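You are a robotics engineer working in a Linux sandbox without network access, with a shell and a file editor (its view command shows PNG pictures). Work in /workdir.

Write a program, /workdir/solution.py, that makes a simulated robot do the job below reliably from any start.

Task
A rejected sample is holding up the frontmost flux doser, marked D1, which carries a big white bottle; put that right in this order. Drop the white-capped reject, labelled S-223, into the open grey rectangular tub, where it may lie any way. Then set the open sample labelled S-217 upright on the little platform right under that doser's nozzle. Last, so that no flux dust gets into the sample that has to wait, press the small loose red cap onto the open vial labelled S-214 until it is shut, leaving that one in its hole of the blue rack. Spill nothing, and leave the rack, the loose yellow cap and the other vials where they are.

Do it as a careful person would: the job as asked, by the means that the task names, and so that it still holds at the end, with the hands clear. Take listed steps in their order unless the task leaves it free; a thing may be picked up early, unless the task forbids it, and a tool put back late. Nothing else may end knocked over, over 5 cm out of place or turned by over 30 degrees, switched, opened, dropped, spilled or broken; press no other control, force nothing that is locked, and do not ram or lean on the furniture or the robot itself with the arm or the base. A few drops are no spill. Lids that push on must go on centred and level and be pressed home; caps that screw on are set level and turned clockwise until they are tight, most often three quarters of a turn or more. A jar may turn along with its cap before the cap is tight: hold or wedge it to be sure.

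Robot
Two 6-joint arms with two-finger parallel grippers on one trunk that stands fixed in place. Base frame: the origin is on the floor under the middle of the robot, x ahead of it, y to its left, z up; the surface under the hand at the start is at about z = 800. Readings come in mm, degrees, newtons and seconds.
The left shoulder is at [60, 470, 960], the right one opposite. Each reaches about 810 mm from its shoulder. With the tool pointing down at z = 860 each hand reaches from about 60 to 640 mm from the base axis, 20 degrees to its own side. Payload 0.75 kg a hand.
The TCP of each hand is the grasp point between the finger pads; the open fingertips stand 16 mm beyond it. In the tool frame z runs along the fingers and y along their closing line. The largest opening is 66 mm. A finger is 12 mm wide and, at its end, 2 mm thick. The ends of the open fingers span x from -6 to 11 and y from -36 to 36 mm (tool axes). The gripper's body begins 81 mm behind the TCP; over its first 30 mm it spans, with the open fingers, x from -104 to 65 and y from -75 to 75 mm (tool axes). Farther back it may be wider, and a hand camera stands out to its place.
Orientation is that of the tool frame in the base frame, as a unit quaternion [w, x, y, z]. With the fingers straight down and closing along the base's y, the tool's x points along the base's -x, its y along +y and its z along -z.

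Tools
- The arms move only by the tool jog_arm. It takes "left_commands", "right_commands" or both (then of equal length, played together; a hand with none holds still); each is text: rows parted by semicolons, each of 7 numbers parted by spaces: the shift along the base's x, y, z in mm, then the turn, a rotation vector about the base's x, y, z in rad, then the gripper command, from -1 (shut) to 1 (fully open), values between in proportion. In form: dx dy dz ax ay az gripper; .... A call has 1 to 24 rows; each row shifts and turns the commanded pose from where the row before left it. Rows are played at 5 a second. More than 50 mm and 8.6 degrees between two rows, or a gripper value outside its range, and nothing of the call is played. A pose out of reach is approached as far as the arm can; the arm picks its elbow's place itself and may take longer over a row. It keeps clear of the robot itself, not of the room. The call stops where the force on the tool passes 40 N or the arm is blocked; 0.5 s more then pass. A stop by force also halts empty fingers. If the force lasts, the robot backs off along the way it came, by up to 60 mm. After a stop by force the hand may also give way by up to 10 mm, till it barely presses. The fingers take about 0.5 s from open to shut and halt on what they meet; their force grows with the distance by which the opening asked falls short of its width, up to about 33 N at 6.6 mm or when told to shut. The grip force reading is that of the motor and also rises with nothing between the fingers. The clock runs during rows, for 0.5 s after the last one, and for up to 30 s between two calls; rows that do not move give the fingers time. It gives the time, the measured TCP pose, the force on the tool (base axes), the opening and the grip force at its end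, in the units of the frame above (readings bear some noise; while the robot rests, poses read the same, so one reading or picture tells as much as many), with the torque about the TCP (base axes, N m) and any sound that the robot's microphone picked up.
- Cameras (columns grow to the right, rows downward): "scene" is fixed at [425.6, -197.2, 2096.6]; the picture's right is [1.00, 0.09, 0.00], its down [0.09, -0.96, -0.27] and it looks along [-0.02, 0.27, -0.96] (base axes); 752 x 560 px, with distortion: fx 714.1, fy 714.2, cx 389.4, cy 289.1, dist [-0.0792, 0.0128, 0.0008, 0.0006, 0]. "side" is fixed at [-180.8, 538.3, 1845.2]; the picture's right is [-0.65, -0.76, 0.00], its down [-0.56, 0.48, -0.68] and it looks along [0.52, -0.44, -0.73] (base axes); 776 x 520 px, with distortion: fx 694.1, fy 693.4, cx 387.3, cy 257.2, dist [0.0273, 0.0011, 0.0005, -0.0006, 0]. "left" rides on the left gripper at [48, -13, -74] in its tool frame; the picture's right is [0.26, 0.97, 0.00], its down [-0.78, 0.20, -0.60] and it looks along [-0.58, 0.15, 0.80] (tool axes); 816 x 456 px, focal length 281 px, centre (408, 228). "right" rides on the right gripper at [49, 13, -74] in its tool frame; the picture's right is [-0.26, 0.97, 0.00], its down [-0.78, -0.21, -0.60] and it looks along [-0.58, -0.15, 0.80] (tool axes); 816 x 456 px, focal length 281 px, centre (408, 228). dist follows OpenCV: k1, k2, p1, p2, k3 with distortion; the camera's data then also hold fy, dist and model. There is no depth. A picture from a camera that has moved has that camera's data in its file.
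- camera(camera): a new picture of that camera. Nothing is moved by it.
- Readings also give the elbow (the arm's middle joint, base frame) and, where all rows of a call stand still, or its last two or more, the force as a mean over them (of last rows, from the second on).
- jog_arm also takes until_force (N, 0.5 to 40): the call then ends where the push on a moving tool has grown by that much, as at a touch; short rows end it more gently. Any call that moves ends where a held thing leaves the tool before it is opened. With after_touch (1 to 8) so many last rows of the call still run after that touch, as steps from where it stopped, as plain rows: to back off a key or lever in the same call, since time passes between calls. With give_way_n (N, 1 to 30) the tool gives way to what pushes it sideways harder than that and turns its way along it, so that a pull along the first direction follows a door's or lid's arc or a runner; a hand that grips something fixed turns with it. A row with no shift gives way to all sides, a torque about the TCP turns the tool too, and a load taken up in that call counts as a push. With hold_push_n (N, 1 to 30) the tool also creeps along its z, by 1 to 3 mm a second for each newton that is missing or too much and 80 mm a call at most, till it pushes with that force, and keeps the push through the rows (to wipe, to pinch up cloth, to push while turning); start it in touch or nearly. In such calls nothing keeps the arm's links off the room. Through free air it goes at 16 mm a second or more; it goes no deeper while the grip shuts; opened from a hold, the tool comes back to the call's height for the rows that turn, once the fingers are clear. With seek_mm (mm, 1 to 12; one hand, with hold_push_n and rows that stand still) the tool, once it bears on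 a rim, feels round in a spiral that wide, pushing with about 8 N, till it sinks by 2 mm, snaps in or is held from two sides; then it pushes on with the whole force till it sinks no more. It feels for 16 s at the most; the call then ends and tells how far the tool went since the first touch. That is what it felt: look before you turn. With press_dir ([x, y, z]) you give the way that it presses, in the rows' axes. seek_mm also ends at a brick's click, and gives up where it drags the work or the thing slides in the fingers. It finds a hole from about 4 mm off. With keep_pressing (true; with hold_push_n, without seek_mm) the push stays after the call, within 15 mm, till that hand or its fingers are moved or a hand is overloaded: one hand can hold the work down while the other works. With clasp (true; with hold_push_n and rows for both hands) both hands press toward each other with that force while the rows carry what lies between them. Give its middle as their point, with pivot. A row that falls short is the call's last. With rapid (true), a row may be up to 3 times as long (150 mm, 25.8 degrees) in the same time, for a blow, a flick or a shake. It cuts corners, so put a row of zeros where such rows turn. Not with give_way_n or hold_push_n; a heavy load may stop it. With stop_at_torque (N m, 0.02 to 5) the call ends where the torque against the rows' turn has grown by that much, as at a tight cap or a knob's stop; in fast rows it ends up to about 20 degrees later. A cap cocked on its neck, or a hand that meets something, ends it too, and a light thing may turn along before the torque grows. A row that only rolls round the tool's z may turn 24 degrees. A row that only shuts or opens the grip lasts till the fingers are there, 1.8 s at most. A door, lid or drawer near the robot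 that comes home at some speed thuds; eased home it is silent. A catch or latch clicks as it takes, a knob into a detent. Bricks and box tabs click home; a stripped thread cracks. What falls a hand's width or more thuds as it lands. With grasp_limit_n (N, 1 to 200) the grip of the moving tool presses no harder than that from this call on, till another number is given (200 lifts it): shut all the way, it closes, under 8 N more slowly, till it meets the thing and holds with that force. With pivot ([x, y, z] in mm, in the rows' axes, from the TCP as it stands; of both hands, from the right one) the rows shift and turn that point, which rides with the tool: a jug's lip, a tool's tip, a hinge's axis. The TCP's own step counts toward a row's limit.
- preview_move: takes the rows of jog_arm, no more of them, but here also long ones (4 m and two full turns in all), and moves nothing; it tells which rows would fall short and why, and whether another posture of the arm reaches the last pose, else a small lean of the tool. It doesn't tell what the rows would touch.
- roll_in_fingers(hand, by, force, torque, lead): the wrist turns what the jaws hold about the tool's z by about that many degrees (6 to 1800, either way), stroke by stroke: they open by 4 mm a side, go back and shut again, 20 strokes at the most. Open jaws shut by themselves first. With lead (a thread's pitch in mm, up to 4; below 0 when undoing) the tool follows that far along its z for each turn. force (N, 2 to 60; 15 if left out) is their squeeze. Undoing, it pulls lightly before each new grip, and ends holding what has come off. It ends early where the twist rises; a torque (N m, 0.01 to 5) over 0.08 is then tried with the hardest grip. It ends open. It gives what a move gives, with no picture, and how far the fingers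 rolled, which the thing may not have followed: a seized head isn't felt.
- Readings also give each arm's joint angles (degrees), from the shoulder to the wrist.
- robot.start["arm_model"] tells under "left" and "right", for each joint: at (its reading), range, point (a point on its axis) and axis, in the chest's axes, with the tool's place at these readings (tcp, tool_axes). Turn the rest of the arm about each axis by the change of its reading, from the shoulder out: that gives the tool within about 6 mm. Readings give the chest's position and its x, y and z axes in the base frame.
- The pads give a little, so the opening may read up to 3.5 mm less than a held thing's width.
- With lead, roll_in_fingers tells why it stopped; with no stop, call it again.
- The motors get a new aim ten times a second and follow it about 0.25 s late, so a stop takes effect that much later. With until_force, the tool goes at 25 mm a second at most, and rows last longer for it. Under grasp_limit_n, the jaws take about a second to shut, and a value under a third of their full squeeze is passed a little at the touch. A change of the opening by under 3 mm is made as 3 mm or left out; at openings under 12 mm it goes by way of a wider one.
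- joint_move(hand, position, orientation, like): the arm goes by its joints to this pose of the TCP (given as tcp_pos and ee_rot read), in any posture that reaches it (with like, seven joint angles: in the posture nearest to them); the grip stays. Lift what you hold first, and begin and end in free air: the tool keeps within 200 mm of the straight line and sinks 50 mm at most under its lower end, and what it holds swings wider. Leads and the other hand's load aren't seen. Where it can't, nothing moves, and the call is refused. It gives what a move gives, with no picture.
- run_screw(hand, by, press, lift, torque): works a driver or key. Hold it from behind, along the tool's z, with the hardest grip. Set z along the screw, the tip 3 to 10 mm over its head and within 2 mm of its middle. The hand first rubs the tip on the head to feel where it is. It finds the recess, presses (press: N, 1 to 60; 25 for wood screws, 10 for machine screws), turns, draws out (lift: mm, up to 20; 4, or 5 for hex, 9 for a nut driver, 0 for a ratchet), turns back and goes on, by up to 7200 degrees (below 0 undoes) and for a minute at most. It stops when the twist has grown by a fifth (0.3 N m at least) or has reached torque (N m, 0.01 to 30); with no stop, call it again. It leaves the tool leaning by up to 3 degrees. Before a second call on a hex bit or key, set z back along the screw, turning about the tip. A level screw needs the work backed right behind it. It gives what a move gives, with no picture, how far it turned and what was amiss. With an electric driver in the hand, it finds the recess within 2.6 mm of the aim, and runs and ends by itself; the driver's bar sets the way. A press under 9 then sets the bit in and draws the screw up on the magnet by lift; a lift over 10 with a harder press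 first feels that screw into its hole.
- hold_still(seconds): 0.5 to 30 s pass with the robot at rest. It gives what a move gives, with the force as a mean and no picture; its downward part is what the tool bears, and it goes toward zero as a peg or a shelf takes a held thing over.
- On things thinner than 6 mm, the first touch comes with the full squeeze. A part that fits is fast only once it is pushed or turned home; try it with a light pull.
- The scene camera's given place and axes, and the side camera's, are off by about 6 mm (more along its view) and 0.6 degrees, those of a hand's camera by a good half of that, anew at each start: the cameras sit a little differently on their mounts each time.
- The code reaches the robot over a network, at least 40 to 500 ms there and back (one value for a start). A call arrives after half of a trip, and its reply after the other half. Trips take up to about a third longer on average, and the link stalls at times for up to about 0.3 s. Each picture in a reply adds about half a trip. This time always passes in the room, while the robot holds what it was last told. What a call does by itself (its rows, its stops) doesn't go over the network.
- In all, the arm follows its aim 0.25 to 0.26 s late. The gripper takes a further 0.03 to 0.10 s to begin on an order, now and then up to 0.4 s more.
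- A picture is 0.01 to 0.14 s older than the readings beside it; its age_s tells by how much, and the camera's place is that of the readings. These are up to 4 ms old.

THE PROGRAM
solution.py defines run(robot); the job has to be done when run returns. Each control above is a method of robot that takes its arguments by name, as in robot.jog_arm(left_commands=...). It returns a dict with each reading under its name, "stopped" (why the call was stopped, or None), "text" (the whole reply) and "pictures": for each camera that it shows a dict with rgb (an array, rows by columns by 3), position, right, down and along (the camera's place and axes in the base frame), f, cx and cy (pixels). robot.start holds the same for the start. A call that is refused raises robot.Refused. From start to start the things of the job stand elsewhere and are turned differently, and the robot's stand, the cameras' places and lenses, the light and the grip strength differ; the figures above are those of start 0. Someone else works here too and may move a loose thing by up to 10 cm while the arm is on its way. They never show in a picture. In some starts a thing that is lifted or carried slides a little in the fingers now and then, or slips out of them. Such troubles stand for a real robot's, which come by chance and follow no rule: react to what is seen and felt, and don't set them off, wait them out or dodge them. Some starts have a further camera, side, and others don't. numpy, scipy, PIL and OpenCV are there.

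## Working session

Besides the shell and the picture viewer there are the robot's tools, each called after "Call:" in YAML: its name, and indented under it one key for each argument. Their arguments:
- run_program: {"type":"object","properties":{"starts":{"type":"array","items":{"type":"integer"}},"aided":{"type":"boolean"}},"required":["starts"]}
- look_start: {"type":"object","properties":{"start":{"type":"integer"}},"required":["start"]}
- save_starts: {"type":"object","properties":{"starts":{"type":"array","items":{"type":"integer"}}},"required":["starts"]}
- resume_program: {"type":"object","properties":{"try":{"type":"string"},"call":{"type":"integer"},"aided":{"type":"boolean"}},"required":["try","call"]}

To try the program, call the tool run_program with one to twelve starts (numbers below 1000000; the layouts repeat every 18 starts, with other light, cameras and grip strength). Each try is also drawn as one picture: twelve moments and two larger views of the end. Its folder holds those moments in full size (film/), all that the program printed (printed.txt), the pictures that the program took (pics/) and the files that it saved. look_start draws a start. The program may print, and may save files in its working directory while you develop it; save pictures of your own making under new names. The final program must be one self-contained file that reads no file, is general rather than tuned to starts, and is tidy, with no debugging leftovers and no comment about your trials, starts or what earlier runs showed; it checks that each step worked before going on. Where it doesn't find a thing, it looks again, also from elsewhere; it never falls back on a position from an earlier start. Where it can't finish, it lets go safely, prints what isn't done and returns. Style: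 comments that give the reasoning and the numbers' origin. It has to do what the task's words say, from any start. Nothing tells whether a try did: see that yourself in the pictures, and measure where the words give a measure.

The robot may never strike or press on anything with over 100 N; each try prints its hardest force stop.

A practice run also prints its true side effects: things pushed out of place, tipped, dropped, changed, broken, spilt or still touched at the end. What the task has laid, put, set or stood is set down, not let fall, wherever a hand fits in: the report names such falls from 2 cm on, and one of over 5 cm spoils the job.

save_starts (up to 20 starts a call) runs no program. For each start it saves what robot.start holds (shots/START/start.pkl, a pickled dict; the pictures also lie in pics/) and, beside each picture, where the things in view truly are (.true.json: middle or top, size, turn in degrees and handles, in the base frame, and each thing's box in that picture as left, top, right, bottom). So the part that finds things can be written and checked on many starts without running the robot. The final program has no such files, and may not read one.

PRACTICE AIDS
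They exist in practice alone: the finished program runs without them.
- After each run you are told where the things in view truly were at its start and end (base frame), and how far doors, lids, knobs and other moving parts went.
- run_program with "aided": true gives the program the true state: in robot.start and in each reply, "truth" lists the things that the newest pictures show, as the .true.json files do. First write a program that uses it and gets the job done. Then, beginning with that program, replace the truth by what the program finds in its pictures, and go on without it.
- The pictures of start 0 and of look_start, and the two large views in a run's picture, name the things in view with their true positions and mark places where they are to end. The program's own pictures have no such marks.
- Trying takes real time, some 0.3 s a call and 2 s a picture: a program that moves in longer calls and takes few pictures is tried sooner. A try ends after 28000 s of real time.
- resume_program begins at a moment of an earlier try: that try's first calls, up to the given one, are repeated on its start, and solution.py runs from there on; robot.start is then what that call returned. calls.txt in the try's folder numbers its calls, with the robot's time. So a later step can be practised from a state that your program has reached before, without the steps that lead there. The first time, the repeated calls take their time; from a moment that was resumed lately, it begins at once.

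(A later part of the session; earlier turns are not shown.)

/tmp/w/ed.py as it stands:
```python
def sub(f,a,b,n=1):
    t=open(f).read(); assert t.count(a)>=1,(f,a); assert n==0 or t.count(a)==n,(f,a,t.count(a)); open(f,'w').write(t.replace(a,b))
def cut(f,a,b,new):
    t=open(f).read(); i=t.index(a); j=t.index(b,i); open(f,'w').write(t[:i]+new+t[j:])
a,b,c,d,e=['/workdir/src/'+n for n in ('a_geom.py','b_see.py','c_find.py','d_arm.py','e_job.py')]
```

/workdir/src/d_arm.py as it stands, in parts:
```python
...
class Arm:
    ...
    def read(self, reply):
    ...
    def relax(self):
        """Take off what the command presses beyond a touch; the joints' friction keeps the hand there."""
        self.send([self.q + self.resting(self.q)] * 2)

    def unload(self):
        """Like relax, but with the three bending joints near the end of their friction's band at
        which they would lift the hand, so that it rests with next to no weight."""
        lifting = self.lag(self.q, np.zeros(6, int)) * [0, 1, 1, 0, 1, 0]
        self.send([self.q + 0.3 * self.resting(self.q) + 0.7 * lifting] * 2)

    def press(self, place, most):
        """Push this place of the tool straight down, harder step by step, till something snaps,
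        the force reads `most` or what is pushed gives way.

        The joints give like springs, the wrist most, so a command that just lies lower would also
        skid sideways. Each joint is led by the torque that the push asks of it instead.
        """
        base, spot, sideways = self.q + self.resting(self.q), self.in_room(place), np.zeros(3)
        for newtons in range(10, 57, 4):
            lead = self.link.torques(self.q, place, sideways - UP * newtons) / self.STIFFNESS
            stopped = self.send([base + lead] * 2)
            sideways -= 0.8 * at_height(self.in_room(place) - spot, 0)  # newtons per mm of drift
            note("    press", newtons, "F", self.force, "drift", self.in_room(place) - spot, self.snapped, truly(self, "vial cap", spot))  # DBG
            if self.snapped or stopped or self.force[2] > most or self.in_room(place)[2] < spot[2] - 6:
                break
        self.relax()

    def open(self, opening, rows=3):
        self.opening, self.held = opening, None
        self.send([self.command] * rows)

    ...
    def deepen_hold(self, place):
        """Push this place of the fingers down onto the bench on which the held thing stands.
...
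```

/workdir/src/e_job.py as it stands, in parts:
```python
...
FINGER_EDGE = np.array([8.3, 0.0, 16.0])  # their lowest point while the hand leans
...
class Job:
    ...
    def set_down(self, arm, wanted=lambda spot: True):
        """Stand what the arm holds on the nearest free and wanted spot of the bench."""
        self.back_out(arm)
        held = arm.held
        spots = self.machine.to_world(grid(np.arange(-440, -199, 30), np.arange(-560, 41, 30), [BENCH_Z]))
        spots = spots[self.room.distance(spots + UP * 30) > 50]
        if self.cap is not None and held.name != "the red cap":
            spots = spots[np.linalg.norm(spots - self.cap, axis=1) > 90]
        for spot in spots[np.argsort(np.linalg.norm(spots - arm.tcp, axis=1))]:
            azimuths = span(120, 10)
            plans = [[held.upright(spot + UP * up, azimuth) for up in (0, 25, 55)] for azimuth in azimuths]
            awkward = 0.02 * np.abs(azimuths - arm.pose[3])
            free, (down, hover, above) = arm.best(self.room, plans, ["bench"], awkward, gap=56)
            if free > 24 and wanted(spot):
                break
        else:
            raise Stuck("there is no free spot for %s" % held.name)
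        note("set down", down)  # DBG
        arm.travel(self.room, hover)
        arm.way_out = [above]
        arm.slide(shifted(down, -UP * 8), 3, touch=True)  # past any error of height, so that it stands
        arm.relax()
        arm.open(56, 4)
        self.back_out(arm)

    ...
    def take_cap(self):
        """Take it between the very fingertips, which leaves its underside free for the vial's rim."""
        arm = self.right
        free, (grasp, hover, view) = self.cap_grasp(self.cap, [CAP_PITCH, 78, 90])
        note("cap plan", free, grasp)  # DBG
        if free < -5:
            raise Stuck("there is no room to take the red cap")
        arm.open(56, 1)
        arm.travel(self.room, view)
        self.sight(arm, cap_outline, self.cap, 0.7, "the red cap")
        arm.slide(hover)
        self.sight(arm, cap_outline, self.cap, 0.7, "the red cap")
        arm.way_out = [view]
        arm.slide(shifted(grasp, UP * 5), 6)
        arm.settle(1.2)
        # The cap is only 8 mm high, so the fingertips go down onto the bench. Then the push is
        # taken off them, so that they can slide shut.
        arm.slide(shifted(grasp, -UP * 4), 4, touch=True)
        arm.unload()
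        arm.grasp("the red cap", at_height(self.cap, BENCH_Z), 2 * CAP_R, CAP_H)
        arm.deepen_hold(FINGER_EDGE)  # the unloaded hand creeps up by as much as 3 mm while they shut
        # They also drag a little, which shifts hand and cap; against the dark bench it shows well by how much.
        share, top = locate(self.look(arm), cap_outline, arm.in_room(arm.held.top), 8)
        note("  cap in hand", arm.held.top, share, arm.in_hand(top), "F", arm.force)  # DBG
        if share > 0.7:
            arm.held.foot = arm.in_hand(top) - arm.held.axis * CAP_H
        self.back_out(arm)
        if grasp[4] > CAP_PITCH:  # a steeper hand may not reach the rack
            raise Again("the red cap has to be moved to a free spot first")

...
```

```bash
cd /workdir; for r in runs/070_*; do echo $r; grep "PROBE\|stopped" $r/notes.txt | cut -c1-170 | sed 's/  */ /g' | paste - - ; tail -3 $r/printed.txt; done
```

```text
runs/070_start331001
 43 PROBE share 0.70 aim [ 2.6 -0.1 11.6] Fz -6 moved [1.7 0.5 1.5] gap 35.50	 48 PROBE deep top [ 2.8 -0.7 11.3] overlap 5.2 px [409.6 197.9] moved [ 2. -0.3 0.2] F [ 0.3 2.3 -0.4] gap 35.50
 75 PROBE share 0.35 aim [ 3.9 -0.1 10.9] Fz -2 moved [1.2 0.5 0.9] gap 35.50	 80 PROBE deep top [ 4. -0.3 10.9] overlap 5.6 px [408.7 195.4] moved [1.6 0.8 0.3] F [-2.4 -1.8 -0.1] gap 35.50
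103 PROBE share 0.00 aim [ 3.2 -0. 11.6] Fz -1 moved [ 0.2 -0.1 0.3] gap 35.50	108 PROBE deep top [ 2.2 -0.3 10.5] overlap 6.1 px [410.1 199.5] moved [ 1.1 -0.4 0.1] F [-4. -2.5 0.6] gap 35.50
131 PROBE share 0.70 aim [ 3.3 0. 11.5] Fz -6 moved [0.3 0.9 1.3] gap 35.50	136 PROBE deep top [ 3.9 -0.5 11. ] overlap 5.5 px [408.6 195.4] moved [0.4 2.5 0.4] F [-0.4 -1.4 -0.4] gap 35.50
158 PROBE share 0.35 aim [ 3. -0. 11.7] Fz -5 moved [ 0.6 -0.3 0.5] gap 35.50	164 PROBE deep top [ 2.6 -0.3 11. ] overlap 5.5 px [409.9 199.3] moved [ 1.6 -1.5 -0.1] F [5.1 5.2 0.3] gap 35.50
187 PROBE share 0.00 aim [ 2.9 0. 11.6] Fz 0 moved [0.3 0. 1. ] gap 35.50	192 PROBE deep top [ 2.5 -0.4 11.6] overlap 4.8 px [409.5 197.3] moved [ 0.9 -1.2 0.4] F [-4.5 -2.4 -0.2] gap 35.50
runs/070_start341011
 43 PROBE share 0.70 aim [ 6.9 0. 11.2] Fz -8 moved [3. 2.7 4.4] gap 35.40	 49 PROBE deep top [5.7 0.2 9.2] overlap 7.5 px [395. 183.2] moved [ 2.9 0.5 -0.3] F [-2.2 -1.5 -0.2] gap 35.40
 70 PROBE share 0.35 aim [ 1.8 0. 11.5] Fz -6 moved [0.1 0.8 1.9] gap 35.40	 75 PROBE deep top [ 1.6 0.3 11.2] overlap 5.3 px [398.8 190.8] moved [-0.1 -0.6 0.2] F [ -6.3 -12.8 -0.5] gap 35.50
 98 PROBE share 0.00 aim [ 2.6 0.1 11.1] Fz -0 moved [-0. -0.2 0.4] gap 35.40	102 PROBE deep top [ 2. 0. 10.7] overlap 5.8 px [398.4 190.8] moved [-0.3 -0.3 -0.2] F [-2.3 -2.1 0.3] gap 35.50
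131 PROBE share 0.70 aim [ 2.9 0. 11.2] Fz -6 moved [0.6 0.8 1.4] gap 35.40	136 PROBE deep top [ 2.9 0.1 10.8] overlap 5.8 px [398.1 188.9] moved [-0.3 -0.5 -0.2] F [2.9 7.4 0. ] gap 35.50
157 PROBE share 0.35 aim [ 2.8 0. 11. ] Fz -7 moved [-0.4 -0.3 0.6] gap 35.40	162 PROBE deep top [ 2.1 -0. 10.9] overlap 5.6 px [397.8 190.4] moved [-1.9 -1.3 -0.2] F [ 2.7 3.3 -0.3] gap 35.40
184 PROBE share 0.00 aim [ 3.6 0. 11. ] Fz -2 moved [-0.6 1. 0.3] gap 35.40	189 PROBE deep top [ 3.8 0.2 10.3] overlap 6.3 px [397.1 187.6] moved [-1.3 -1.6 -0.2] F [ 9.2 19.4 -5.7] gap 35.40
runs/070_start525025
 56 PROBE share 0.70 aim [ 7.9 -0. 10.4] Fz -5 moved [1.3 3. 2. ] gap 35.40	 61 PROBE deep top [ 7.4 -0.2 9.3] overlap 7.4 px [402.8 190. ] moved [0.8 3.7 1.7] F [ -6.8 -12.6 0.8] gap 35.40
 82 PROBE share 0.35 aim [ 4.7 -0. 10.9] Fz -5 moved [1.5 0.4 1.2] gap 36.20	 86 PROBE deep top [ 4.6 -0.5 10.9] overlap 5.6 px [405. 194.7] moved [-0.5 0.2 0.2] F [-1.5 -1.7 -0.2] gap 36.20
110 PROBE share 0.00 aim [ 3.7 0. 11.1] Fz -2 moved [-0.4 0.1 0.2] gap 36.20	115 PROBE deep top [ 3.5 -0.6 10.9] overlap 5.7 px [405.7 197.6] moved [-0.6 -0.1 0. ] F [ 0.4 -0.4 1.5] gap 36.20
135 PROBE share 0.70 aim [ 3. -0. 11.8] Fz -8 moved [0.6 0.4 1.7] gap 35.90	140 PROBE deep top [ 3.2 -0.6 11.7] overlap 4.8 px [406.4 197.2] moved [-0.3 -0.5 0.1] F [ 5.5 12.9 -0.2] gap 35.90
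183 PROBE share 0.35 aim [ 4.1 0. 11.1] Fz -3 moved [-0.1 0.4 0.7] gap 36.20	188 PROBE deep top [ 4.6 -0.5 11. ] overlap 5.5 px [405.4 195.6] moved [-0.2 0.6 0.3] F [-1.6 -3.9 -0.9] gap 36.20
208 PROBE share 0.00 aim [ 3.4 0. 11.4] Fz -3 moved [1. 0.2 0.8] gap 35.90	213 PROBE deep top [ 3.3 -0.5 11.4] overlap 5.0 px [406.3 197.2] moved [ 2.1 -0.8 -0.1] F [ 5.4 9.3 -4.3] gap 35.90
```

```bash
cd /workdir; grep -l "def unload" runs/*/solution.py | head -2; for f in $(ls -d runs/02[0-9]_* ); do [ -f $f/notes.txt ] && grep -H "AGAIN the red cap\|AGAIN the fingers\|AGAIN the cap is" $f/notes.txt | cut -c1-140; done | head; grep -l "fingers missed the cap" runs/*/notes.txt
```

```text
runs/037_start14412/solution.py
runs/037_start200000/solution.py
runs/019_start22669/notes.txt
```

```bash
cd /workdir; ls -d runs/03[2-7]_* | tr '\n' ' '; echo; for r in runs/03[3-6]_*; do [ -f $r/notes.txt ] && grep -H "cap in hand\|PROBE" $r/notes.txt | cut -c1-170 | sed 's/notes.txt//; s/runs.//' | head -12; done | head -50
```

```text
runs/032_start10813 runs/032_start12603 runs/032_start14409 runs/032_start16211 runs/032_start7215 runs/032_start9016 runs/033_start10802 runs/033_start10813 runs/033_start14412 runs/033_start16206 runs/033_start16211 runs/034_start14412 runs/034_start18003 runs/034_start18013 runs/035_start100807 runs/035_start101814 runs/035_start102816 runs/035_start103823 runs/035_start104815 runs/035_start105826 runs/035_start106822 runs/035_start107829 runs/035_start108828 runs/036_start14412 runs/037_start14412 runs/037_start200000 runs/037_start201009 runs/037_start202019 runs/037_start203012 runs/037_start204023 runs/037_start205032 runs/037_start206041 runs/037_start207050 runs/037_start208059 runs/037_start209068 
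033_start10802/: 35 PROBE slip S-223
033_start10813/: 51 PROBE slip S-223
033_start14412/: 53 PROBE at [ 411.3  204.4 1026.9   12.2   61.7]
033_start14412/: 53 PROBE slip S-223
033_start16206/: 41 PROBE at [ 417.7  121.4 1021.3  -48.4   71.2]
033_start16206/: 41 PROBE slip S-223
033_start16206/:218   cap in hand [ 3.   0.  11.5] F [ 1.3  1.1 -1.4]
033_start16211/: 40 PROBE at [ 438.3  182.3 1021.7  -58.    69.2]
033_start16211/: 40 PROBE slip S-223
034_start14412/: 52 PROBE at [ 411.3  206.7 1026.    12.2   61.4]
034_start14412/: 52 PROBE slip S-223
034_start14412/:222   cap in hand [ 2.9  0.  11.9] F [ 1.6  5.6 -0.9]
034_start14412/:224 PROBE slip the red cap
034_start14412/:265   cap in hand [ 2.7  0.  11.7] F [-0.9 -3.5 -0.8]
034_start18003/: 59 AGAIN PROBE stood 56.40 66.00
034_start18003/:227   cap in hand [ 2.5  0.  12.1] F [0.5 0.6 0.7]
034_start18013/: 57 AGAIN PROBE stood 55.40 66.00
034_start18013/:261   cap in hand [ 1.4  0.1 12.5] F [1.6 1.7 1. ]
035_start100807/:202   cap in hand [ 1.5  0.  12.5] F [-0.2 -2.9  0.5]
035_start101814/:159   cap in hand [ 3.6  0.  10.9] F [2.3 6.7 0.5]
035_start102816/:155   cap in hand [ 4.2  0.1 11. ] F [ 0.9  2.3 -0.3]
035_start103823/:173   cap in hand [ 0.9  0.  12.2] F [-0.2  0.2  0.5]
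035_start104815/:212   cap in hand [ 6.4  0.  10.3] F [ 1.3  1.6 -1.5]
035_start105826/:147   cap in hand [ 2.8  0.  11.5] F [ 2.1  3.5 -0.8]
035_start106822/:150   cap in hand [ 4.7 -0.  11.7] F [0.2 0.7 0. ]
035_start107829/:155   cap in hand [ 2.3  0.  11.4] F [ 6.5 15.2  0.2]
035_start108828/:174   cap in hand [ 2.4  0.  11.5] F [ 4.5  4.6 -1.1]
```

```bash
cd /workdir; for r in runs/035_* runs/036_*; do echo "$r $(tail -1 $r/printed.txt | cut -c1-60)"; grep -A14 "cap in hand" $r/notes.txt | grep "gauge" | cut -c1-80 | head -1; done; grep -v "turn\|fingers right\|picture\|fix " runs/036_start14412/notes.txt | head -40 | cut -c1-170
```

```text
runs/035_start100807 Done.
211   gauge 0.88 top [1.4 0.5 0. ] lean 1.26
runs/035_start101814 Done.
168   gauge 0.87 top [ 1.6 -1.2  1.4] lean -0.01
runs/035_start102816 Done.
166   gauge 0.93 top [ 0.  -0.4  0.7] lean 1.13
runs/035_start103823 Done.
182   gauge 0.79 top [ 0.  -0.8  2.4] lean -0.35
runs/035_start104815 Done.
222   gauge 0.84 top [ 1.8 -0.2 -0.3] lean 1.70
runs/035_start105826 Done.
157   gauge 0.80 top [-0.1 -0.7  1.9] lean 0.36
runs/035_start106822 Done.
159   gauge 0.81 top [ 0.9 -0.1 -0.8] lean 1.57
runs/035_start107829 Done.
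165   gauge 0.79 top [-0.8 -0.9  1.6] lean 0.14
runs/035_start108828 Done.
184   gauge 0.88 top [-0.2 -0.   3. ] lean 1.09
runs/036_start14412 730 elbow 27 [38.1  3.7  7.6] 39 None
  0     fingers left 0.95 [ 4.   1.3 -2.7]
  3 stopped None ['left hand out of reach, approached as far as the arm can: row 2 (row 2: joint 5 at its end (1 is at the shoulder); short by 3.0 mm and 4.0 degrees)']
  3     follow left [ 230.  520. 1150.    0.   90.] err [  5.8 147.1 182.6] F [ 2.8  8.7 20.1] gap 66.00
  3 AGAIN out of reach 66.00 66.00
  6 stopped None ['left hand out of reach, approached as far as the arm can: row 2 (row 2: joint 5 at its end (1 is at the shoulder); short by 13.0 mm and 6.0 degrees)']
  6     follow left [ 230.  520. 1150.    0.   90.] err [  8.7 141.  169.7] F [ -2.3  -6.  -18.1] gap 66.00
  6 AGAIN out of reach 66.00 66.00
 12     follow left [ 230.  520. 1150.    0.   90.] err [ 1.3  0.7 -0.1] F [7.7 4.9 9.9] gap 66.00
 14     follow right [ 230. -520. 1150.    0.   90.] err [2.2 0.4 0.5] F [10.3 -0.3  6.9] gap 66.00
 21     follow right [ 657.8 -417.7 1090.2    5.    25. ] err [-0.2 -0.6 -3.4] F [-16.3  -2.8  -1.6] gap 66.00
 24     follow right [ 717.6 -412.5 1090.2    5.    25. ] err [-0.6 -0.6 -3.7] F [-21.3  -1.6  -5.3] gap 66.00
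 26     follow right [ 747.5 -409.9 1090.2    5.    25. ] err [ 0.3  0.4 -1.9] F [-25.   -2.1  -6.4] gap 66.00
 27     follow right [ 767.4 -408.1 1090.2    5.    25. ] err [-0.2  2.  -2. ] F [-27.9  -1.7  -7.9] gap 66.00
 29     follow right [ 777.4 -407.2 1090.2    5.    25. ] err [ 0.  -0.5 -0.7] F [-30.4  -3.7  -8.4] gap 66.00
 31     follow right [ 785.3 -406.6 1090.2    5.    25. ] err [ 0.3 -0.1 -0.7] F [-31.9  -2.8  -9. ] gap 66.00
 33     follow right [ 757.4 -409.  1090.2    5.    25. ] err [-0.8 -0.5  6.5] F [30.8  2.2  4.7] gap 66.00
 35     follow right [ 717.6 -412.5 1090.2    5.    25. ] err [-0.6 -0.3  2.2] F [24.7  2.6  4.3] gap 66.00
 38     follow right [ 792.3 -405.9 1090.2    5.    25. ] err [ 0.2 -1.7  0.7] F [-33.6  -3.4  -9. ] gap 66.00
 40     follow right [ 799.3 -405.3 1090.2    5.    25. ] err [0.1 0.8 0.1] F [-30.8  -2.8  -8.6] gap 66.00
 41     follow right [ 805.3 -404.8 1090.2    5.    25. ] err [-1.1  0.6  0.1] F [-14.3  -1.6  -1.5] gap 66.00
 43     follow right [ 812.2 -404.2 1090.2    5.    25. ] err [ -4.1  -0.3 -12.4] F [-9.2 -0.9  2.5] gap 66.00
 46     follow right [ 787.3 -406.4 1090.2    5.    25. ] err [-3.1 -1.  -5.2] F [38.1  3.7  7.6] gap 66.00
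```

```bash
cd /workdir; mv src/z_probe.py /tmp/w/z_probe_grip.py; python3 - <<'E'
exec(open('/tmp/w/ed.py').read())
s=open(d).read()
i=s.index('    def unload(self):'); j=s.index('    def press(self')
open(d,'w').write(s[:i]+s[j:])
sub(e,'''        arm.unload()
''','''        arm.relax()
''')
sub(e,'''        arm.deepen_hold(FINGER_EDGE)  # the unloaded hand creeps up by as much as 3 mm while they shut
''','''        arm.deepen_hold(FINGER_EDGE)  # the hand may creep up while they shut, and every millimetre of hold counts
''')
E
grep -n "unload" src/*.py; sed -n '/    def take_cap(self)/,/    def rack_azimuth/p' src/e_job.py; python3 tools/build.py
```

```text
    def take_cap(self):
        """Take it between the very fingertips, which leaves its underside free for the vial's rim."""
        arm = self.right
        free, (grasp, hover, view) = self.cap_grasp(self.cap, [CAP_PITCH, 78, 90])
        note("cap plan", free, grasp)  # DBG
        if free < -5:
            raise Stuck("there is no room to take the red cap")
        arm.open(56, 1)
        arm.travel(self.room, view)
        self.sight(arm, cap_outline, self.cap, 0.7, "the red cap")
        arm.slide(hover)
        self.sight(arm, cap_outline, self.cap, 0.7, "the red cap")
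        arm.way_out = [view]
        arm.slide(shifted(grasp, UP * 5), 6)
        arm.settle(1.2)
        # The cap is only 8 mm high, so the fingertips go down onto the bench. Then the push is
        # taken off them, so that they can slide shut.
        arm.slide(shifted(grasp, -UP * 4), 4, touch=True)
        arm.relax()
        arm.grasp("the red cap", at_height(self.cap, BENCH_Z), 2 * CAP_R, CAP_H)
        arm.deepen_hold(FINGER_EDGE)  # the hand may creep up while they shut, and every millimetre of hold counts
        # They also drag a little, which shifts hand and cap; against the dark bench it shows well by how much.
        share, top = locate(self.look(arm), cap_outline, arm.in_room(arm.held.top), 8)
        note("  cap in hand", arm.held.top, share, arm.in_hand(top), "F", arm.force)  # DBG
        if share > 0.7:
            arm.held.foot = arm.in_hand(top) - arm.held.axis * CAP_H
        self.back_out(arm)
        if grasp[4] > CAP_PITCH:  # a steeper hand may not reach the rack
            raise Again("the red cap has to be moved to a free spot first")

    def rack_azimuth(self):
```

Call:
run_program:
  starts: [525025,341011,313005,600001,601002,602003,603004,604005]

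```text
start 525025: the program ran to its end; ended at 290 s after 131 calls; force stops 0; side effects: none; picture: runs/071_start525025/film.png
truly, at the start (base frame, mm): rejected sample vial middle [706.0, 420.0, 1026.0], turned -90.0 degrees; reject tub middle [363.0, 189.0, 856.0], turned -55.0 degrees; sample vial middle [464.0, 293.0, 831.0], turned 20.0 degrees; first doser stand top [706.0, 420.0, 995.0], turned -90.0 degrees; sample vial middle [562.0, -72.0, 835.0], turned -90.0 degrees; front mixer clamp middle [471.0, 534.0, 1268.0], turned to 0.0 degrees (shut 0.0, open 155.0); front mixer cup middle [481.0, 533.0, 1206.0], turned to 0.0 degrees (shut 0.0, open 360.0); jar lid middle [576.0, -375.0, 859.0], turned -90.0 degrees; limestone jar middle [576.0, -375.0, 831.0], turned -90.0 degrees; jar lid middle [576.0, -290.0, 859.0], turned -90.0 degrees; vial cap middle [350.0, -200.0, 804.0], turned -90.0 degrees
truly, at the end (base frame, mm): rejected sample vial middle [363.0, 189.0, 835.0], turned -126.0 degrees; reject tub middle [363.0, 189.0, 856.0], turned -55.0 degrees; sample vial middle [704.0, 421.0, 1026.0], turned 99.0 degrees; first doser stand top [706.0, 420.0, 995.0], turned -90.0 degrees; sample vial middle [562.0, -72.0, 835.0], turned -90.0 degrees; front mixer cup middle [481.0, 533.0, 1206.0], turned to 0.0 degrees (shut 0.0, open 360.0); front mixer clamp middle [471.0, 534.0, 1268.0], turned to 0.0 degrees (shut 0.0, open 155.0)
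truly, parts that move: front mixer clamp turns from 0 (shut) to 155 (open) degrees: 0 at the start, 0 to 0 on the way, 0 at the end; front mixer cup turns from 0 (shut) to 360 (open) degrees: 0 at the start, 0 to 0 on the way, 0 at the end; reset switch turns from 0 (shut) to 60 (open) degrees: 60 at the start, 60 to 60 on the way, 60 at the end; main switch turns from 0 (shut) to 90 (open) degrees: 90 at the start, 90 to 90 on the way, 90 at the end; extraction switch turns from 0 (shut) to 60 (open) degrees: 60 at the start, 60 to 60 on the way, 60 at the end; doser dial turns from 0 (shut) to 135 (open) degrees: 0 at the start, 0 to 0 on the way, 0 at the end; grams dial turns from 0 (shut) to 100 (open) degrees: 0 at the start, 0 to 0 on the way, 0 at the end; dose button slides from 0 (shut) to 4 (open) mm: -0 at the start, -0 to -0 on the way, -0 at the end
Done.

start 341011: the program ran to its end; ended at 348 s after 165 calls; force stops 0; side effects: none; picture: runs/071_start341011/film.png
truly, at the start (base frame, mm): rejected sample vial middle [706.0, 420.0, 1026.0], turned -90.0 degrees; reject tub middle [363.0, 189.0, 856.0], turned -55.0 degrees; sample vial middle [464.0, 293.0, 831.0], turned 20.0 degrees; first doser stand top [706.0, 420.0, 995.0], turned -90.0 degrees; sample vial middle [562.0, -72.0, 835.0], turned -90.0 degrees; front clamp shoe middle [471.0, 553.0, 1273.0], slid to -0.0 (shut 0.0, open 4.0); front mixer clamp middle [471.0, 534.0, 1268.0], turned to 0.0 degrees (shut 0.0, open 155.0); front mixer cup middle [481.0, 533.0, 1206.0], turned to 0.0 degrees (shut 0.0, open 360.0); jar lid middle [576.0, -375.0, 859.0], turned -90.0 degrees; limestone jar middle [576.0, -375.0, 831.0], turned -90.0 degrees; jar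 lid middle [576.0, -290.0, 859.0], turned -90.0 degrees; vial cap middle [350.0, -200.0, 804.0], turned -90.0 degrees
truly, at the end (base frame, mm): rejected sample vial middle [362.0, 188.0, 835.0], turned -122.0 degrees; reject tub middle [363.0, 189.0, 856.0], turned -55.0 degrees; sample vial middle [705.0, 422.0, 1026.0], turned 122.0 degrees; first doser stand top [706.0, 420.0, 995.0], turned -90.0 degrees; sample vial middle [563.0, -72.0, 835.0], turned -91.0 degrees; front mixer cup middle [481.0, 533.0, 1206.0], turned to 0.0 degrees (shut 0.0, open 360.0); front mixer clamp middle [471.0, 534.0, 1268.0], turned to 0.0 degrees (shut 0.0, open 155.0); front clamp shoe middle [471.0, 553.0, 1273.0], slid to -0.0 (shut 0.0, open 4.0); vial cap middle [362.0, 188.0, 865.0], turned -122.0 degrees; reset switch middle [521.0, 378.0, 860.0], turned to 60.0 degrees (shut 0.0, open 60.0)
truly, parts that move: front clamp shoe slides from 0 (shut) to 4 (open) mm: -0 at the start, -0 to -0 on the way, -0 at the end; front mixer clamp turns from 0 (shut) to 155 (open) degrees: 0 at the start, 0 to 0 on the way, 0 at the end; front mixer cup turns from 0 (shut) to 360 (open) degrees: 0 at the start, 0 to 0 on the way, 0 at the end; reset switch turns from 0 (shut) to 60 (open) degrees: 60 at the start, 60 to 60 on the way, 60 at the end; main switch turns from 0 (shut) to 90 (open) degrees: 90 at the start, 90 to 90 on the way, 90 at the end; extraction switch turns from 0 (shut) to 60 (open) degrees: 60 at the start, 60 to 60 on the way, 60 at the end; doser dial turns from 0 (shut) to 135 (open) degrees: 0 at the start, 0 to 0 on the way, 0 at the end; grams dial turns from 0 (shut) to 100 (open) degrees: 0 at the start, 0 to 0 on the way, 0 at the end
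Done.

start 313005: the program ran to its end; ended at 297 s after 137 calls; force stops 0; side effects: none; picture: runs/071_start313005/film.png
truly, at the start (base frame, mm): rejected sample vial middle [706.0, 220.0, 1026.0], turned -90.0 degrees; reject tub middle [350.0, -71.0, 856.0], turned -57.0 degrees; sample vial middle [401.0, 72.0, 831.0], turned -36.0 degrees; first doser stand top [706.0, 220.0, 995.0], turned -90.0 degrees; sample vial middle [546.0, -272.0, 835.0], turned -90.0 degrees; front mixer cup middle [481.0, 333.0, 1206.0], turned to 0.0 degrees (shut 0.0, open 360.0); front clamp shoe middle [471.0, 353.0, 1273.0], slid to -0.0 (shut 0.0, open 4.0); front mixer clamp middle [471.0, 334.0, 1268.0], turned to 0.0 degrees (shut 0.0, open 155.0); vial cap middle [350.0, -170.0, 804.0], turned -90.0 degrees; rear mixer button middle [529.0, -174.0, 856.0], slid to -0.0 (shut 0.0, open 4.0); front mixer button middle [529.0, -126.0, 856.0], slid to -0.0 (shut 0.0, open 4.0); dose button middle [529.0, -78.0, 856.0], slid to -0.0 (shut 0.0, open 4.0)
truly, at the end (base frame, mm): rejected sample vial middle [351.0, -75.0, 835.0], turned 163.0 degrees; reject tub middle [350.0, -71.0, 856.0], turned -57.0 degrees; sample vial middle [704.0, 222.0, 1026.0], turned 1.0 degrees; first doser stand top [706.0, 220.0, 995.0], turned -90.0 degrees; sample vial middle [547.0, -271.0, 835.0], turned -84.0 degrees; front mixer cup middle [481.0, 333.0, 1206.0], turned to 0.0 degrees (shut 0.0, open 360.0); front clamp shoe middle [471.0, 353.0, 1273.0], slid to -0.0 (shut 0.0, open 4.0); vial cap middle [350.0, -400.0, 804.0], turned -90.0 degrees; front mixer clamp middle [471.0, 334.0, 1268.0], turned to 0.0 degrees (shut 0.0, open 155.0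)
truly, parts that move: front mixer cup turns from 0 (shut) to 360 (open) degrees: 0 at the start, 0 to 0 on the way, 0 at the end; front clamp shoe slides from 0 (shut) to 4 (open) mm: -0 at the start, -0 to -0 on the way, -0 at the end; front mixer clamp turns from 0 (shut) to 155 (open) degrees: 0 at the start, 0 to 0 on the way, 0 at the end; rear mixer button slides from 0 (shut) to 4 (open) mm: -0 at the start, -0 to -0 on the way, -0 at the end; front mixer button slides from 0 (shut) to 4 (open) mm: -0 at the start, -0 to -0 on the way, -0 at the end; dose button slides from 0 (shut) to 4 (open) mm: -0 at the start, -0 to -0 on the way, -0 at the end; reset switch turns from 0 (shut) to 60 (open) degrees: 60 at the start, 60 to 60 on the way, 60 at the end; extraction switch turns from 0 (shut) to 60 (open) degrees: 60 at the start, 60 to 60 on the way, 60 at the end
Done.

start 600001: the program ran to its end; ended at 250 s after 123 calls; force stops 0; side effects: none; picture: runs/071_start600001/film.png
truly, at the start (base frame, mm): rejected sample vial middle [706.0, 220.0, 1026.0], turned -90.0 degrees; reject tub middle [308.0, 85.0, 856.0], turned 179.0 degrees; sample vial middle [426.0, 106.0, 831.0], turned 147.0 degrees; first doser stand top [706.0, 220.0, 995.0], turned -90.0 degrees; sample vial middle [463.0, -272.0, 835.0], turned -90.0 degrees; front mixer cup middle [481.0, 333.0, 1206.0], turned to 0.0 degrees (shut 0.0, open 360.0); front clamp shoe middle [471.0, 353.0, 1273.0], slid to -0.0 (shut 0.0, open 4.0); front mixer clamp middle [471.0, 334.0, 1268.0], turned to 0.0 degrees (shut 0.0, open 155.0); jar lid middle [477.0, -490.0, 859.0], turned -90.0 degrees; vial cap middle [463.0, -356.0, 865.0], turned -90.0 degrees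; jar lid middle [477.0, -575.0, 859.0], turned -90.0 degrees; vial cap middle [350.0, -400.0, 804.0], turned -90.0 degrees; iron ore jar middle [477.0, -490.0, 831.0], turned -90.0 degrees; dosed sample vial middle [463.0, -356.0, 835.0], turned -90.0 degrees; limestone jar middle [477.0, -575.0, 831.0], turned -90.0 degrees; small vial rack middle [484.0, -335.0, 821.0], turned -90.0 degrees
truly, at the end (base frame, mm): rejected sample vial middle [307.0, 82.0, 835.0], turned -135.0 degrees; reject tub middle [308.0, 85.0, 856.0], turned 179.0 degrees; sample vial middle [705.0, 222.0, 1026.0], turned -175.0 degrees; first doser stand top [706.0, 220.0, 995.0], turned -90.0 degrees; sample vial middle [464.0, -271.0, 835.0], turned -90.0 degrees; front mixer cup middle [481.0, 333.0, 1206.0], turned to 0.0 degrees (shut 0.0, open 360.0); front clamp shoe middle [471.0, 353.0, 1273.0], slid to -0.0 (shut 0.0, open 4.0); front mixer clamp middle [471.0, 334.0, 1268.0], turned to 0.0 degrees (shut 0.0, open 155.0); vial cap middle [350.0, -400.0, 804.0], turned -90.0 degrees; jar lid middle [477.0, -490.0, 859.0], turned -90.0 degrees; jar lid middle [477.0, -575.0, 859.0], turned -90.0 degrees; vial cap middle [463.0, -356.0, 865.0], turned -90.0 degrees; iron ore jar middle [477.0, -490.0, 831.0], turned -90.0 degrees; limestone jar middle [477.0, -575.0, 831.0], turned -90.0 degrees; dosed sample vial middle [463.0, -356.0, 835.0], turned -90.0 degrees; vial cap middle [464.0, -271.0, 865.0], turned -45.0 degrees
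truly, parts that move: front mixer cup turns from 0 (shut) to 360 (open) degrees: 0 at the start, 0 to 0 on the way, 0 at the end; front clamp shoe slides from 0 (shut) to 4 (open) mm: -0 at the start, -0 to -0 on the way, -0 at the end; front mixer clamp turns from 0 (shut) to 155 (open) degrees: 0 at the start, 0 to 0 on the way, 0 at the end; reset switch turns from 0 (shut) to 60 (open) degrees: 60 at the start, 60 to 60 on the way, 60 at the end; extraction switch turns from 0 (shut) to 60 (open) degrees: 60 at the start, 60 to 60 on the way, 60 at the end; main switch turns from 0 (shut) to 90 (open) degrees: 90 at the start, 90 to 90 on the way, 90 at the end; doser dial turns from 0 (shut) to 135 (open) degrees: 0 at the start, 0 to 0 on the way, 0 at the end; grams dial turns from 0 (shut) to 100 (open) degrees: 0 at the start, 0 to 0 on the way, 0 at the end
Done.

start 601002: the program ran to its end; ended at 227 s after 106 calls; force stops 0; side effects: none; picture: runs/071_start601002/film.png
truly, at the start (base frame, mm): rejected sample vial middle [706.0, 320.0, 1026.0], turned -90.0 degrees; reject tub middle [361.0, 139.0, 856.0], turned 121.0 degrees; sample vial middle [330.0, 223.0, 831.0], turned -90.0 degrees; first doser stand top [706.0, 320.0, 995.0], turned -90.0 degrees; sample vial middle [501.0, -139.0, 835.0], turned -90.0 degrees; front mixer clamp middle [471.0, 434.0, 1268.0], turned to 0.0 degrees (shut 0.0, open 155.0); front mixer cup middle [481.0, 433.0, 1206.0], turned to 0.0 degrees (shut 0.0, open 360.0); jar lid middle [515.0, -442.0, 859.0], turned -90.0 degrees; jar lid middle [515.0, -357.0, 859.0], turned -90.0 degrees; vial cap middle [350.0, -300.0, 804.0], turned -90.0 degrees; limestone jar middle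 [515.0, -442.0, 831.0], turned -90.0 degrees; iron ore jar middle [515.0, -357.0, 831.0], turned -90.0 degrees; vial cap middle [501.0, -223.0, 865.0], turned -90.0 degrees; sponge middle [530.0, -617.0, 816.0]
truly, at the end (base frame, mm): rejected sample vial middle [363.0, 139.0, 835.0], turned -121.0 degrees; reject tub middle [361.0, 139.0, 856.0], turned 121.0 degrees; sample vial middle [704.0, 319.0, 1026.0], turned 0.0 degrees; first doser stand top [706.0, 320.0, 995.0], turned -90.0 degrees; sample vial middle [503.0, -139.0, 835.0], turned -91.0 degrees; front mixer cup middle [481.0, 433.0, 1206.0], turned to 0.0 degrees (shut 0.0, open 360.0); front mixer clamp middle [471.0, 434.0, 1268.0], turned to 0.0 degrees (shut 0.0, open 155.0); vial cap middle [350.0, -300.0, 804.0], turned -90.0 degrees; jar lid middle [515.0, -442.0, 859.0], turned -90.0 degrees; limestone jar middle [515.0, -442.0, 831.0], turned -90.0 degrees; jar lid middle [515.0, -357.0, 859.0], turned -90.0 degrees
truly, parts that move: front mixer clamp turns from 0 (shut) to 155 (open) degrees: 0 at the start, 0 to 0 on the way, 0 at the end; front mixer cup turns from 0 (shut) to 360 (open) degrees: 0 at the start, 0 to 0 on the way, 0 at the end; reset switch turns from 0 (shut) to 60 (open) degrees: 60 at the start, 60 to 60 on the way, 60 at the end; main switch turns from 0 (shut) to 90 (open) degrees: 90 at the start, 90 to 90 on the way, 90 at the end; extraction switch turns from 0 (shut) to 60 (open) degrees: 60 at the start, 60 to 60 on the way, 60 at the end; doser dial turns from 0 (shut) to 135 (open) degrees: 0 at the start, 0 to 0 on the way, 0 at the end; grams dial turns from 0 (shut) to 100 (open) degrees: 0 at the start, 0 to 0 on the way, 0 at the end; dose button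 slides from 0 (shut) to 4 (open) mm: -0 at the start, -0 to -0 on the way, -0 at the end
Done.

start 602003: the program ran to its end; ended at 217 s after 106 calls; force stops 0; side effects: none; picture: runs/071_start602003/film.png
truly, at the start (base frame, mm): rejected sample vial middle [706.0, 370.0, 1026.0], turned -90.0 degrees; reject tub middle [447.0, 64.0, 856.0], turned 91.0 degrees; sample vial middle [374.0, 229.0, 831.0], turned 14.0 degrees; first doser stand top [706.0, 370.0, 995.0], turned -90.0 degrees; sample vial middle [435.0, -122.0, 835.0], turned -90.0 degrees; front mixer cup middle [481.0, 483.0, 1206.0], turned to 0.0 degrees (shut 0.0, open 360.0); front mixer clamp middle [471.0, 484.0, 1268.0], turned to 0.0 degrees (shut 0.0, open 155.0); jar lid middle [449.0, -425.0, 859.0], turned -90.0 degrees; jar lid middle [449.0, -340.0, 859.0], turned -90.0 degrees; limestone jar middle [449.0, -425.0, 831.0], turned -90.0 degrees; iron ore jar middle [449.0, -340.0, 831.0], turned -90.0 degrees; reset switch middle [521.0, 328.0, 860.0], turned to 60.0 degrees (shut 0.0, open 60.0); sponge middle [464.0, -600.0, 816.0]; sample spoon middle [484.0, -515.0, 807.0], turned 0.0 degrees; vial cap middle [435.0, -206.0, 865.0], turned -90.0 degrees; vial cap middle [350.0, -250.0, 804.0], turned -90.0 degrees
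truly, at the end (base frame, mm): rejected sample vial middle [446.0, 66.0, 835.0], turned 157.0 degrees; reject tub middle [447.0, 64.0, 856.0], turned 91.0 degrees; sample vial middle [708.0, 370.0, 1026.0], turned 3.0 degrees; first doser stand top [706.0, 370.0, 995.0], turned -90.0 degrees; sample vial middle [436.0, -121.0, 835.0], turned -95.0 degrees; front mixer cup middle [481.0, 483.0, 1206.0], turned to 0.0 degrees (shut 0.0, open 360.0); front mixer clamp middle [471.0, 484.0, 1268.0], turned to 0.0 degrees (shut 0.0, open 155.0); jar lid middle [449.0, -425.0, 859.0], turned -90.0 degrees; limestone jar middle [449.0, -425.0, 831.0], turned -90.0 degrees; jar lid middle [449.0, -340.0, 859.0], turned -90.0 degrees; sponge middle [464.0, -600.0, 816.0]; iron ore jar middle [449.0, -340.0, 831.0], turned -90.0 degrees; vial cap middle [350.0, -250.0, 804.0], turned -90.0 degrees; sample spoon middle [484.0, -515.0, 807.0], turned 0.0 degrees
truly, parts that move: front mixer cup turns from 0 (shut) to 360 (open) degrees: 0 at the start, 0 to 0 on the way, 0 at the end; front mixer clamp turns from 0 (shut) to 155 (open) degrees: 0 at the start, 0 to 0 on the way, 0 at the end; reset switch turns from 0 (shut) to 60 (open) degrees: 60 at the start, 60 to 60 on the way, 60 at the end; main switch turns from 0 (shut) to 90 (open) degrees: 90 at the start, 90 to 90 on the way, 90 at the end; extraction switch turns from 0 (shut) to 60 (open) degrees: 60 at the start, 60 to 60 on the way, 60 at the end; doser dial turns from 0 (shut) to 135 (open) degrees: 0 at the start, 0 to 0 on the way, 0 at the end; grams dial turns from 0 (shut) to 100 (open) degrees: 0 at the start, 0 to 0 on the way, 0 at the end; dose button slides from 0 (shut) to 4 (open) mm: -0 at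 the start, -0 to -0 on the way, -0 at the end
Done.

start 603004: the program ran to its end; ended at 359 s after 161 calls; force stops 0; side effects: none; picture: runs/071_start603004/film.png
truly, at the start (base frame, mm): rejected sample vial middle [706.0, 270.0, 1026.0], turned -90.0 degrees; reject tub middle [444.0, -81.0, 856.0], turned -91.0 degrees; sample vial middle [354.0, 138.0, 831.0], turned -134.0 degrees; first doser stand top [706.0, 270.0, 995.0], turned -90.0 degrees; sample vial middle [473.0, -222.0, 835.0], turned -90.0 degrees; front mixer cup middle [482.0, 383.0, 1206.0], turned to 0.0 degrees (shut 0.0, open 360.0); front clamp shoe middle [471.0, 403.0, 1273.0], slid to -0.0 (shut 0.0, open 4.0); front mixer clamp middle [471.0, 384.0, 1268.0], turned to 0.0 degrees (shut 0.0, open 155.0); vial cap middle [350.0, -120.0, 804.0], turned -90.0 degrees; vial cap middle [473.0, -306.0, 865.0], turned -90.0 degrees; reset switch middle [521.0, 228.0, 860.0], turned to 60.0 degrees (shut 0.0, open 60.0); rear mixer button middle [529.0, -124.0, 856.0], slid to -0.0 (shut 0.0, open 4.0)
truly, at the end (base frame, mm): rejected sample vial middle [445.0, -87.0, 835.0], turned 169.0 degrees; reject tub middle [444.0, -81.0, 856.0], turned -91.0 degrees; sample vial middle [706.0, 270.0, 1026.0], turned -21.0 degrees; first doser stand top [706.0, 270.0, 995.0], turned -90.0 degrees; sample vial middle [475.0, -221.0, 835.0], turned -82.0 degrees; front mixer cup middle [482.0, 383.0, 1206.0], turned to 0.0 degrees (shut 0.0, open 360.0); front clamp shoe middle [471.0, 403.0, 1273.0], slid to -0.0 (shut 0.0, open 4.0); front mixer clamp middle [471.0, 384.0, 1268.0], turned to 0.0 degrees (shut 0.0, open 155.0); vial cap middle [350.0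, -350.0, 804.0], turned -90.0 degrees; jar lid middle [487.0, -525.0, 859.0], turned -90.0 degrees; jar lid middle [487.0, -440.0, 859.0], turned -90.0 degrees; limestone jar middle [487.0, -525.0, 831.0], turned -90.0 degrees; iron ore jar middle [487.0, -440.0, 831.0], turned -90.0 degrees; vial cap middle [473.0, -306.0, 865.0], turned -90.0 degrees
truly, parts that move: front mixer cup turns from 0 (shut) to 360 (open) degrees: 0 at the start, 0 to 0 on the way, 0 at the end; front clamp shoe slides from 0 (shut) to 4 (open) mm: -0 at the start, -0 to -0 on the way, -0 at the end; front mixer clamp turns from 0 (shut) to 155 (open) degrees: 0 at the start, 0 to 0 on the way, 0 at the end; reset switch turns from 0 (shut) to 60 (open) degrees: 60 at the start, 60 to 60 on the way, 60 at the end; rear mixer button slides from 0 (shut) to 4 (open) mm: -0 at the start, -0 to -0 on the way, -0 at the end; main switch turns from 0 (shut) to 90 (open) degrees: 90 at the start, 90 to 90 on the way, 90 at the end; extraction switch turns from 0 (shut) to 60 (open) degrees: 60 at the start, 60 to 60 on the way, 60 at the end; doser dial turns from 0 (shut) to 135 (open) degrees: 0 at the start, 0 to 0 on the way, 0 at the end
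Done.

start 604005: the program ran to its end; ended at 318 s after 139 calls; force stops 0; side effects: none; picture: runs/071_start604005/film.png
truly, at the start (base frame, mm): rejected sample vial middle [706.0, 320.0, 1026.0], turned -90.0 degrees; reject tub middle [360.0, 1.0, 856.0], turned -179.0 degrees; sample vial middle [287.0, 85.0, 831.0], turned 75.0 degrees; first doser stand top [706.0, 320.0, 995.0], turned -90.0 degrees; sample vial middle [555.0, -172.0, 835.0], turned -90.0 degrees; front mixer cup middle [481.0, 433.0, 1206.0], turned to 0.0 degrees (shut 0.0, open 360.0); front mixer clamp middle [471.0, 434.0, 1268.0], turned to 0.0 degrees (shut 0.0, open 155.0); vial cap middle [350.0, -300.0, 804.0], turned -90.0 degrees; jar lid middle [569.0, -475.0, 859.0], turned -90.0 degrees; jar lid middle [569.0, -390.0, 859.0], turned -90.0 degrees; reset switch middle [521.0, 278.0, 860.0], turned to 60.0 degrees (shut 0.0, open 60.0); limestone jar middle [569.0, -475.0, 831.0], turned -90.0 degrees; iron ore jar middle [569.0, -390.0, 831.0], turned -90.0 degrees; vial cap middle [555.0, -256.0, 865.0], turned -90.0 degrees; vial cap middle [706.0, 320.0, 1056.0], turned -90.0 degrees
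truly, at the end (base frame, mm): rejected sample vial middle [360.0, -12.0, 835.0], turned 171.0 degrees; reject tub middle [360.0, 1.0, 856.0], turned -179.0 degrees; sample vial middle [706.0, 320.0, 1026.0], turned -177.0 degrees; first doser stand top [706.0, 320.0, 995.0], turned -90.0 degrees; sample vial middle [556.0, -171.0, 835.0], turned -90.0 degrees; front mixer cup middle [481.0, 433.0, 1206.0], turned to 0.0 degrees (shut 0.0, open 360.0); front mixer clamp middle [471.0, 434.0, 1268.0], turned to 0.0 degrees (shut 0.0, open 155.0); vial cap middle [350.0, -300.0, 804.0], turned -90.0 degrees
truly, parts that move: front mixer cup turns from 0 (shut) to 360 (open) degrees: 0 at the start, 0 to 0 on the way, 0 at the end; front mixer clamp turns from 0 (shut) to 155 (open) degrees: 0 at the start, 0 to 0 on the way, 0 at the end; reset switch turns from 0 (shut) to 60 (open) degrees: 60 at the start, 60 to 60 on the way, 60 at the end; main switch turns from 0 (shut) to 90 (open) degrees: 90 at the start, 90 to 90 on the way, 90 at the end; extraction switch turns from 0 (shut) to 60 (open) degrees: 60 at the start, 60 to 60 on the way, 60 at the end; doser dial turns from 0 (shut) to 135 (open) degrees: 0 at the start, 0 to 0 on the way, 0 at the end; grams dial turns from 0 (shut) to 100 (open) degrees: 0 at the start, 0 to 0 on the way, 0 at the end; dose button slides from 0 (shut) to 4 (open) mm: -0 at the start, -0 to -0 on the way, -0 at the end
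Done.
```

```bash
cd /workdir; for r in runs/071_*; do echo "$r $(tail -1 $r/printed.txt | cut -c1-60)"; grep "cap in hand\|AGAIN\|stopped\|cap lies" $r/notes.txt | cut -c1-110 | sed 's/  */ /g';  grep watch $r/notes.txt | awk '{printf "%s ", $5} END {print ""}'; done
```

```text
runs/071_start313005 Done.
173 cap in hand [ 2.4 -0. 11.1] 0.95 [ 2.3 -1.2 10.8] F [8.5 5.9 0.4]
183 AGAIN the red cap slides out of the fingers 49.90 35.40
232 cap in hand [ 3.3 -0. 11.3] 0.94 [ 2.8 -0.1 10.2] F [ 2.3 1. -1.2]
266 cap lies 0.94 [0.9 0.3 0.7] askew 0.17
289 cap lies 0.94 [ 0.6 0.7 -0.1] askew 0.10
-0.3 -0.0 4.7 -0.5 0.2 0.2 
runs/071_start341011 Done.
214 cap in hand [ 2.4 -0. 10.9] 0.98 [ 1.8 0.4 11.2] F [1.8 1.2 0.4]
218 AGAIN the red cap slides out of the fingers 50.00 35.40
272 cap in hand [ 2.1 0. 11.3] 0.94 [ 2.4 0.5 11.7] F [-1.7 -2.4 -3.1]
313 cap lies 0.92 [1. 1. 1.] askew 0.21
338 cap lies 0.98 [0.7 0.5 0.2] askew 0.11
3.1 -1.1 -0.2 0.0 0.3 0.2 
runs/071_start525025 Done.
214 cap in hand [ 2.9 -0. 11.2] 0.95 [ 3.2 -0.4 11.3] F [ -6.2 -13.4 -0.7]
255 cap lies 0.94 [0.3 0.8 0.4] askew 0.16
281 cap lies 0.90 [-0.6 0.8 -0.6] askew 0.15
-0.1 0.3 0.7 0.2 0.5 
runs/071_start600001 Done.
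198 cap in hand [ 2.5 -0. 11. ] 0.95 [ 2.2 -0.5 11.8] F [ 3.6 3.4 -0.2]
227 cap lies 0.92 [-0.1 0.4 1. ] askew 0.16
243 cap lies 0.92 [0.8 1.4 0.1] askew 0.11
0.4 0.8 0.6 
runs/071_start601002 Done.
167 cap in hand [ 2.2 -0. 11.5] 0.85 [ 1.6 -0.7 12.1] F [2.1 2.9 0.3]
198 cap lies 0.79 [ 1.7 -0.1 0.4] askew 0.14
219 cap lies 0.83 [ 2.1 0.5 -1.1] askew 0.25
-0.9 0.2 -0.1 0.2 
runs/071_start602003 Done.
165 cap in hand [ 2.4 0. 11.1] 0.93 [ 1.6 -0.2 11.9] F [-2.7 -5.4 0.1]
194 cap lies 0.90 [-0.2 0. 0.7] askew 0.18
209 cap lies 0.81 [ 0.5 1.1 -0.3] askew 0.11
-0.8 -0.3 0.2 
runs/071_start603004 Done.
184 cap in hand [ 2.1 0. 10.7] 0.93 [ 2.3 -0.3 11. ] F [4.6 5. 0.5]
219 cap lies 0.79 [-1. 0.1 4.2] askew 0.74
229 AGAIN the cap lies askew 50.60 35.80
294 cap in hand [ 2.2 0. 10.5] 0.98 [ 2.3 -0.3 10.9] F [-0.1 -2.2 -1. ]
330 cap lies 0.92 [-0.1 0.2 1.8] askew 0.32
351 cap lies 0.94 [ 0.2 -0.3 0.3] askew 0.16
0.3 1.0 1.5 0.5 0.1 0.7 0.6 0.4 
runs/071_start604005 Done.
177 cap in hand [ 3.3 -0. 11.2] 0.91 [ 3.2 -0.3 10.9] F [-0.1 0.5 -0.1]
194 AGAIN the red cap slides out of the fingers 49.60 35.20
247 cap in hand [ 2.3 0. 11.2] 0.95 [ 2.2 -0.4 11.5] F [ 8.5 8.2 -3.5]
278 cap lies 0.94 [1. 0.1 1.2] askew 0.27
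309 cap lies 0.92 [0.7 0.8 0.1] askew 0.13
-0.1 -0.3 -0.1 0.2 3.5 -0.2 -0.2 0.0 
```

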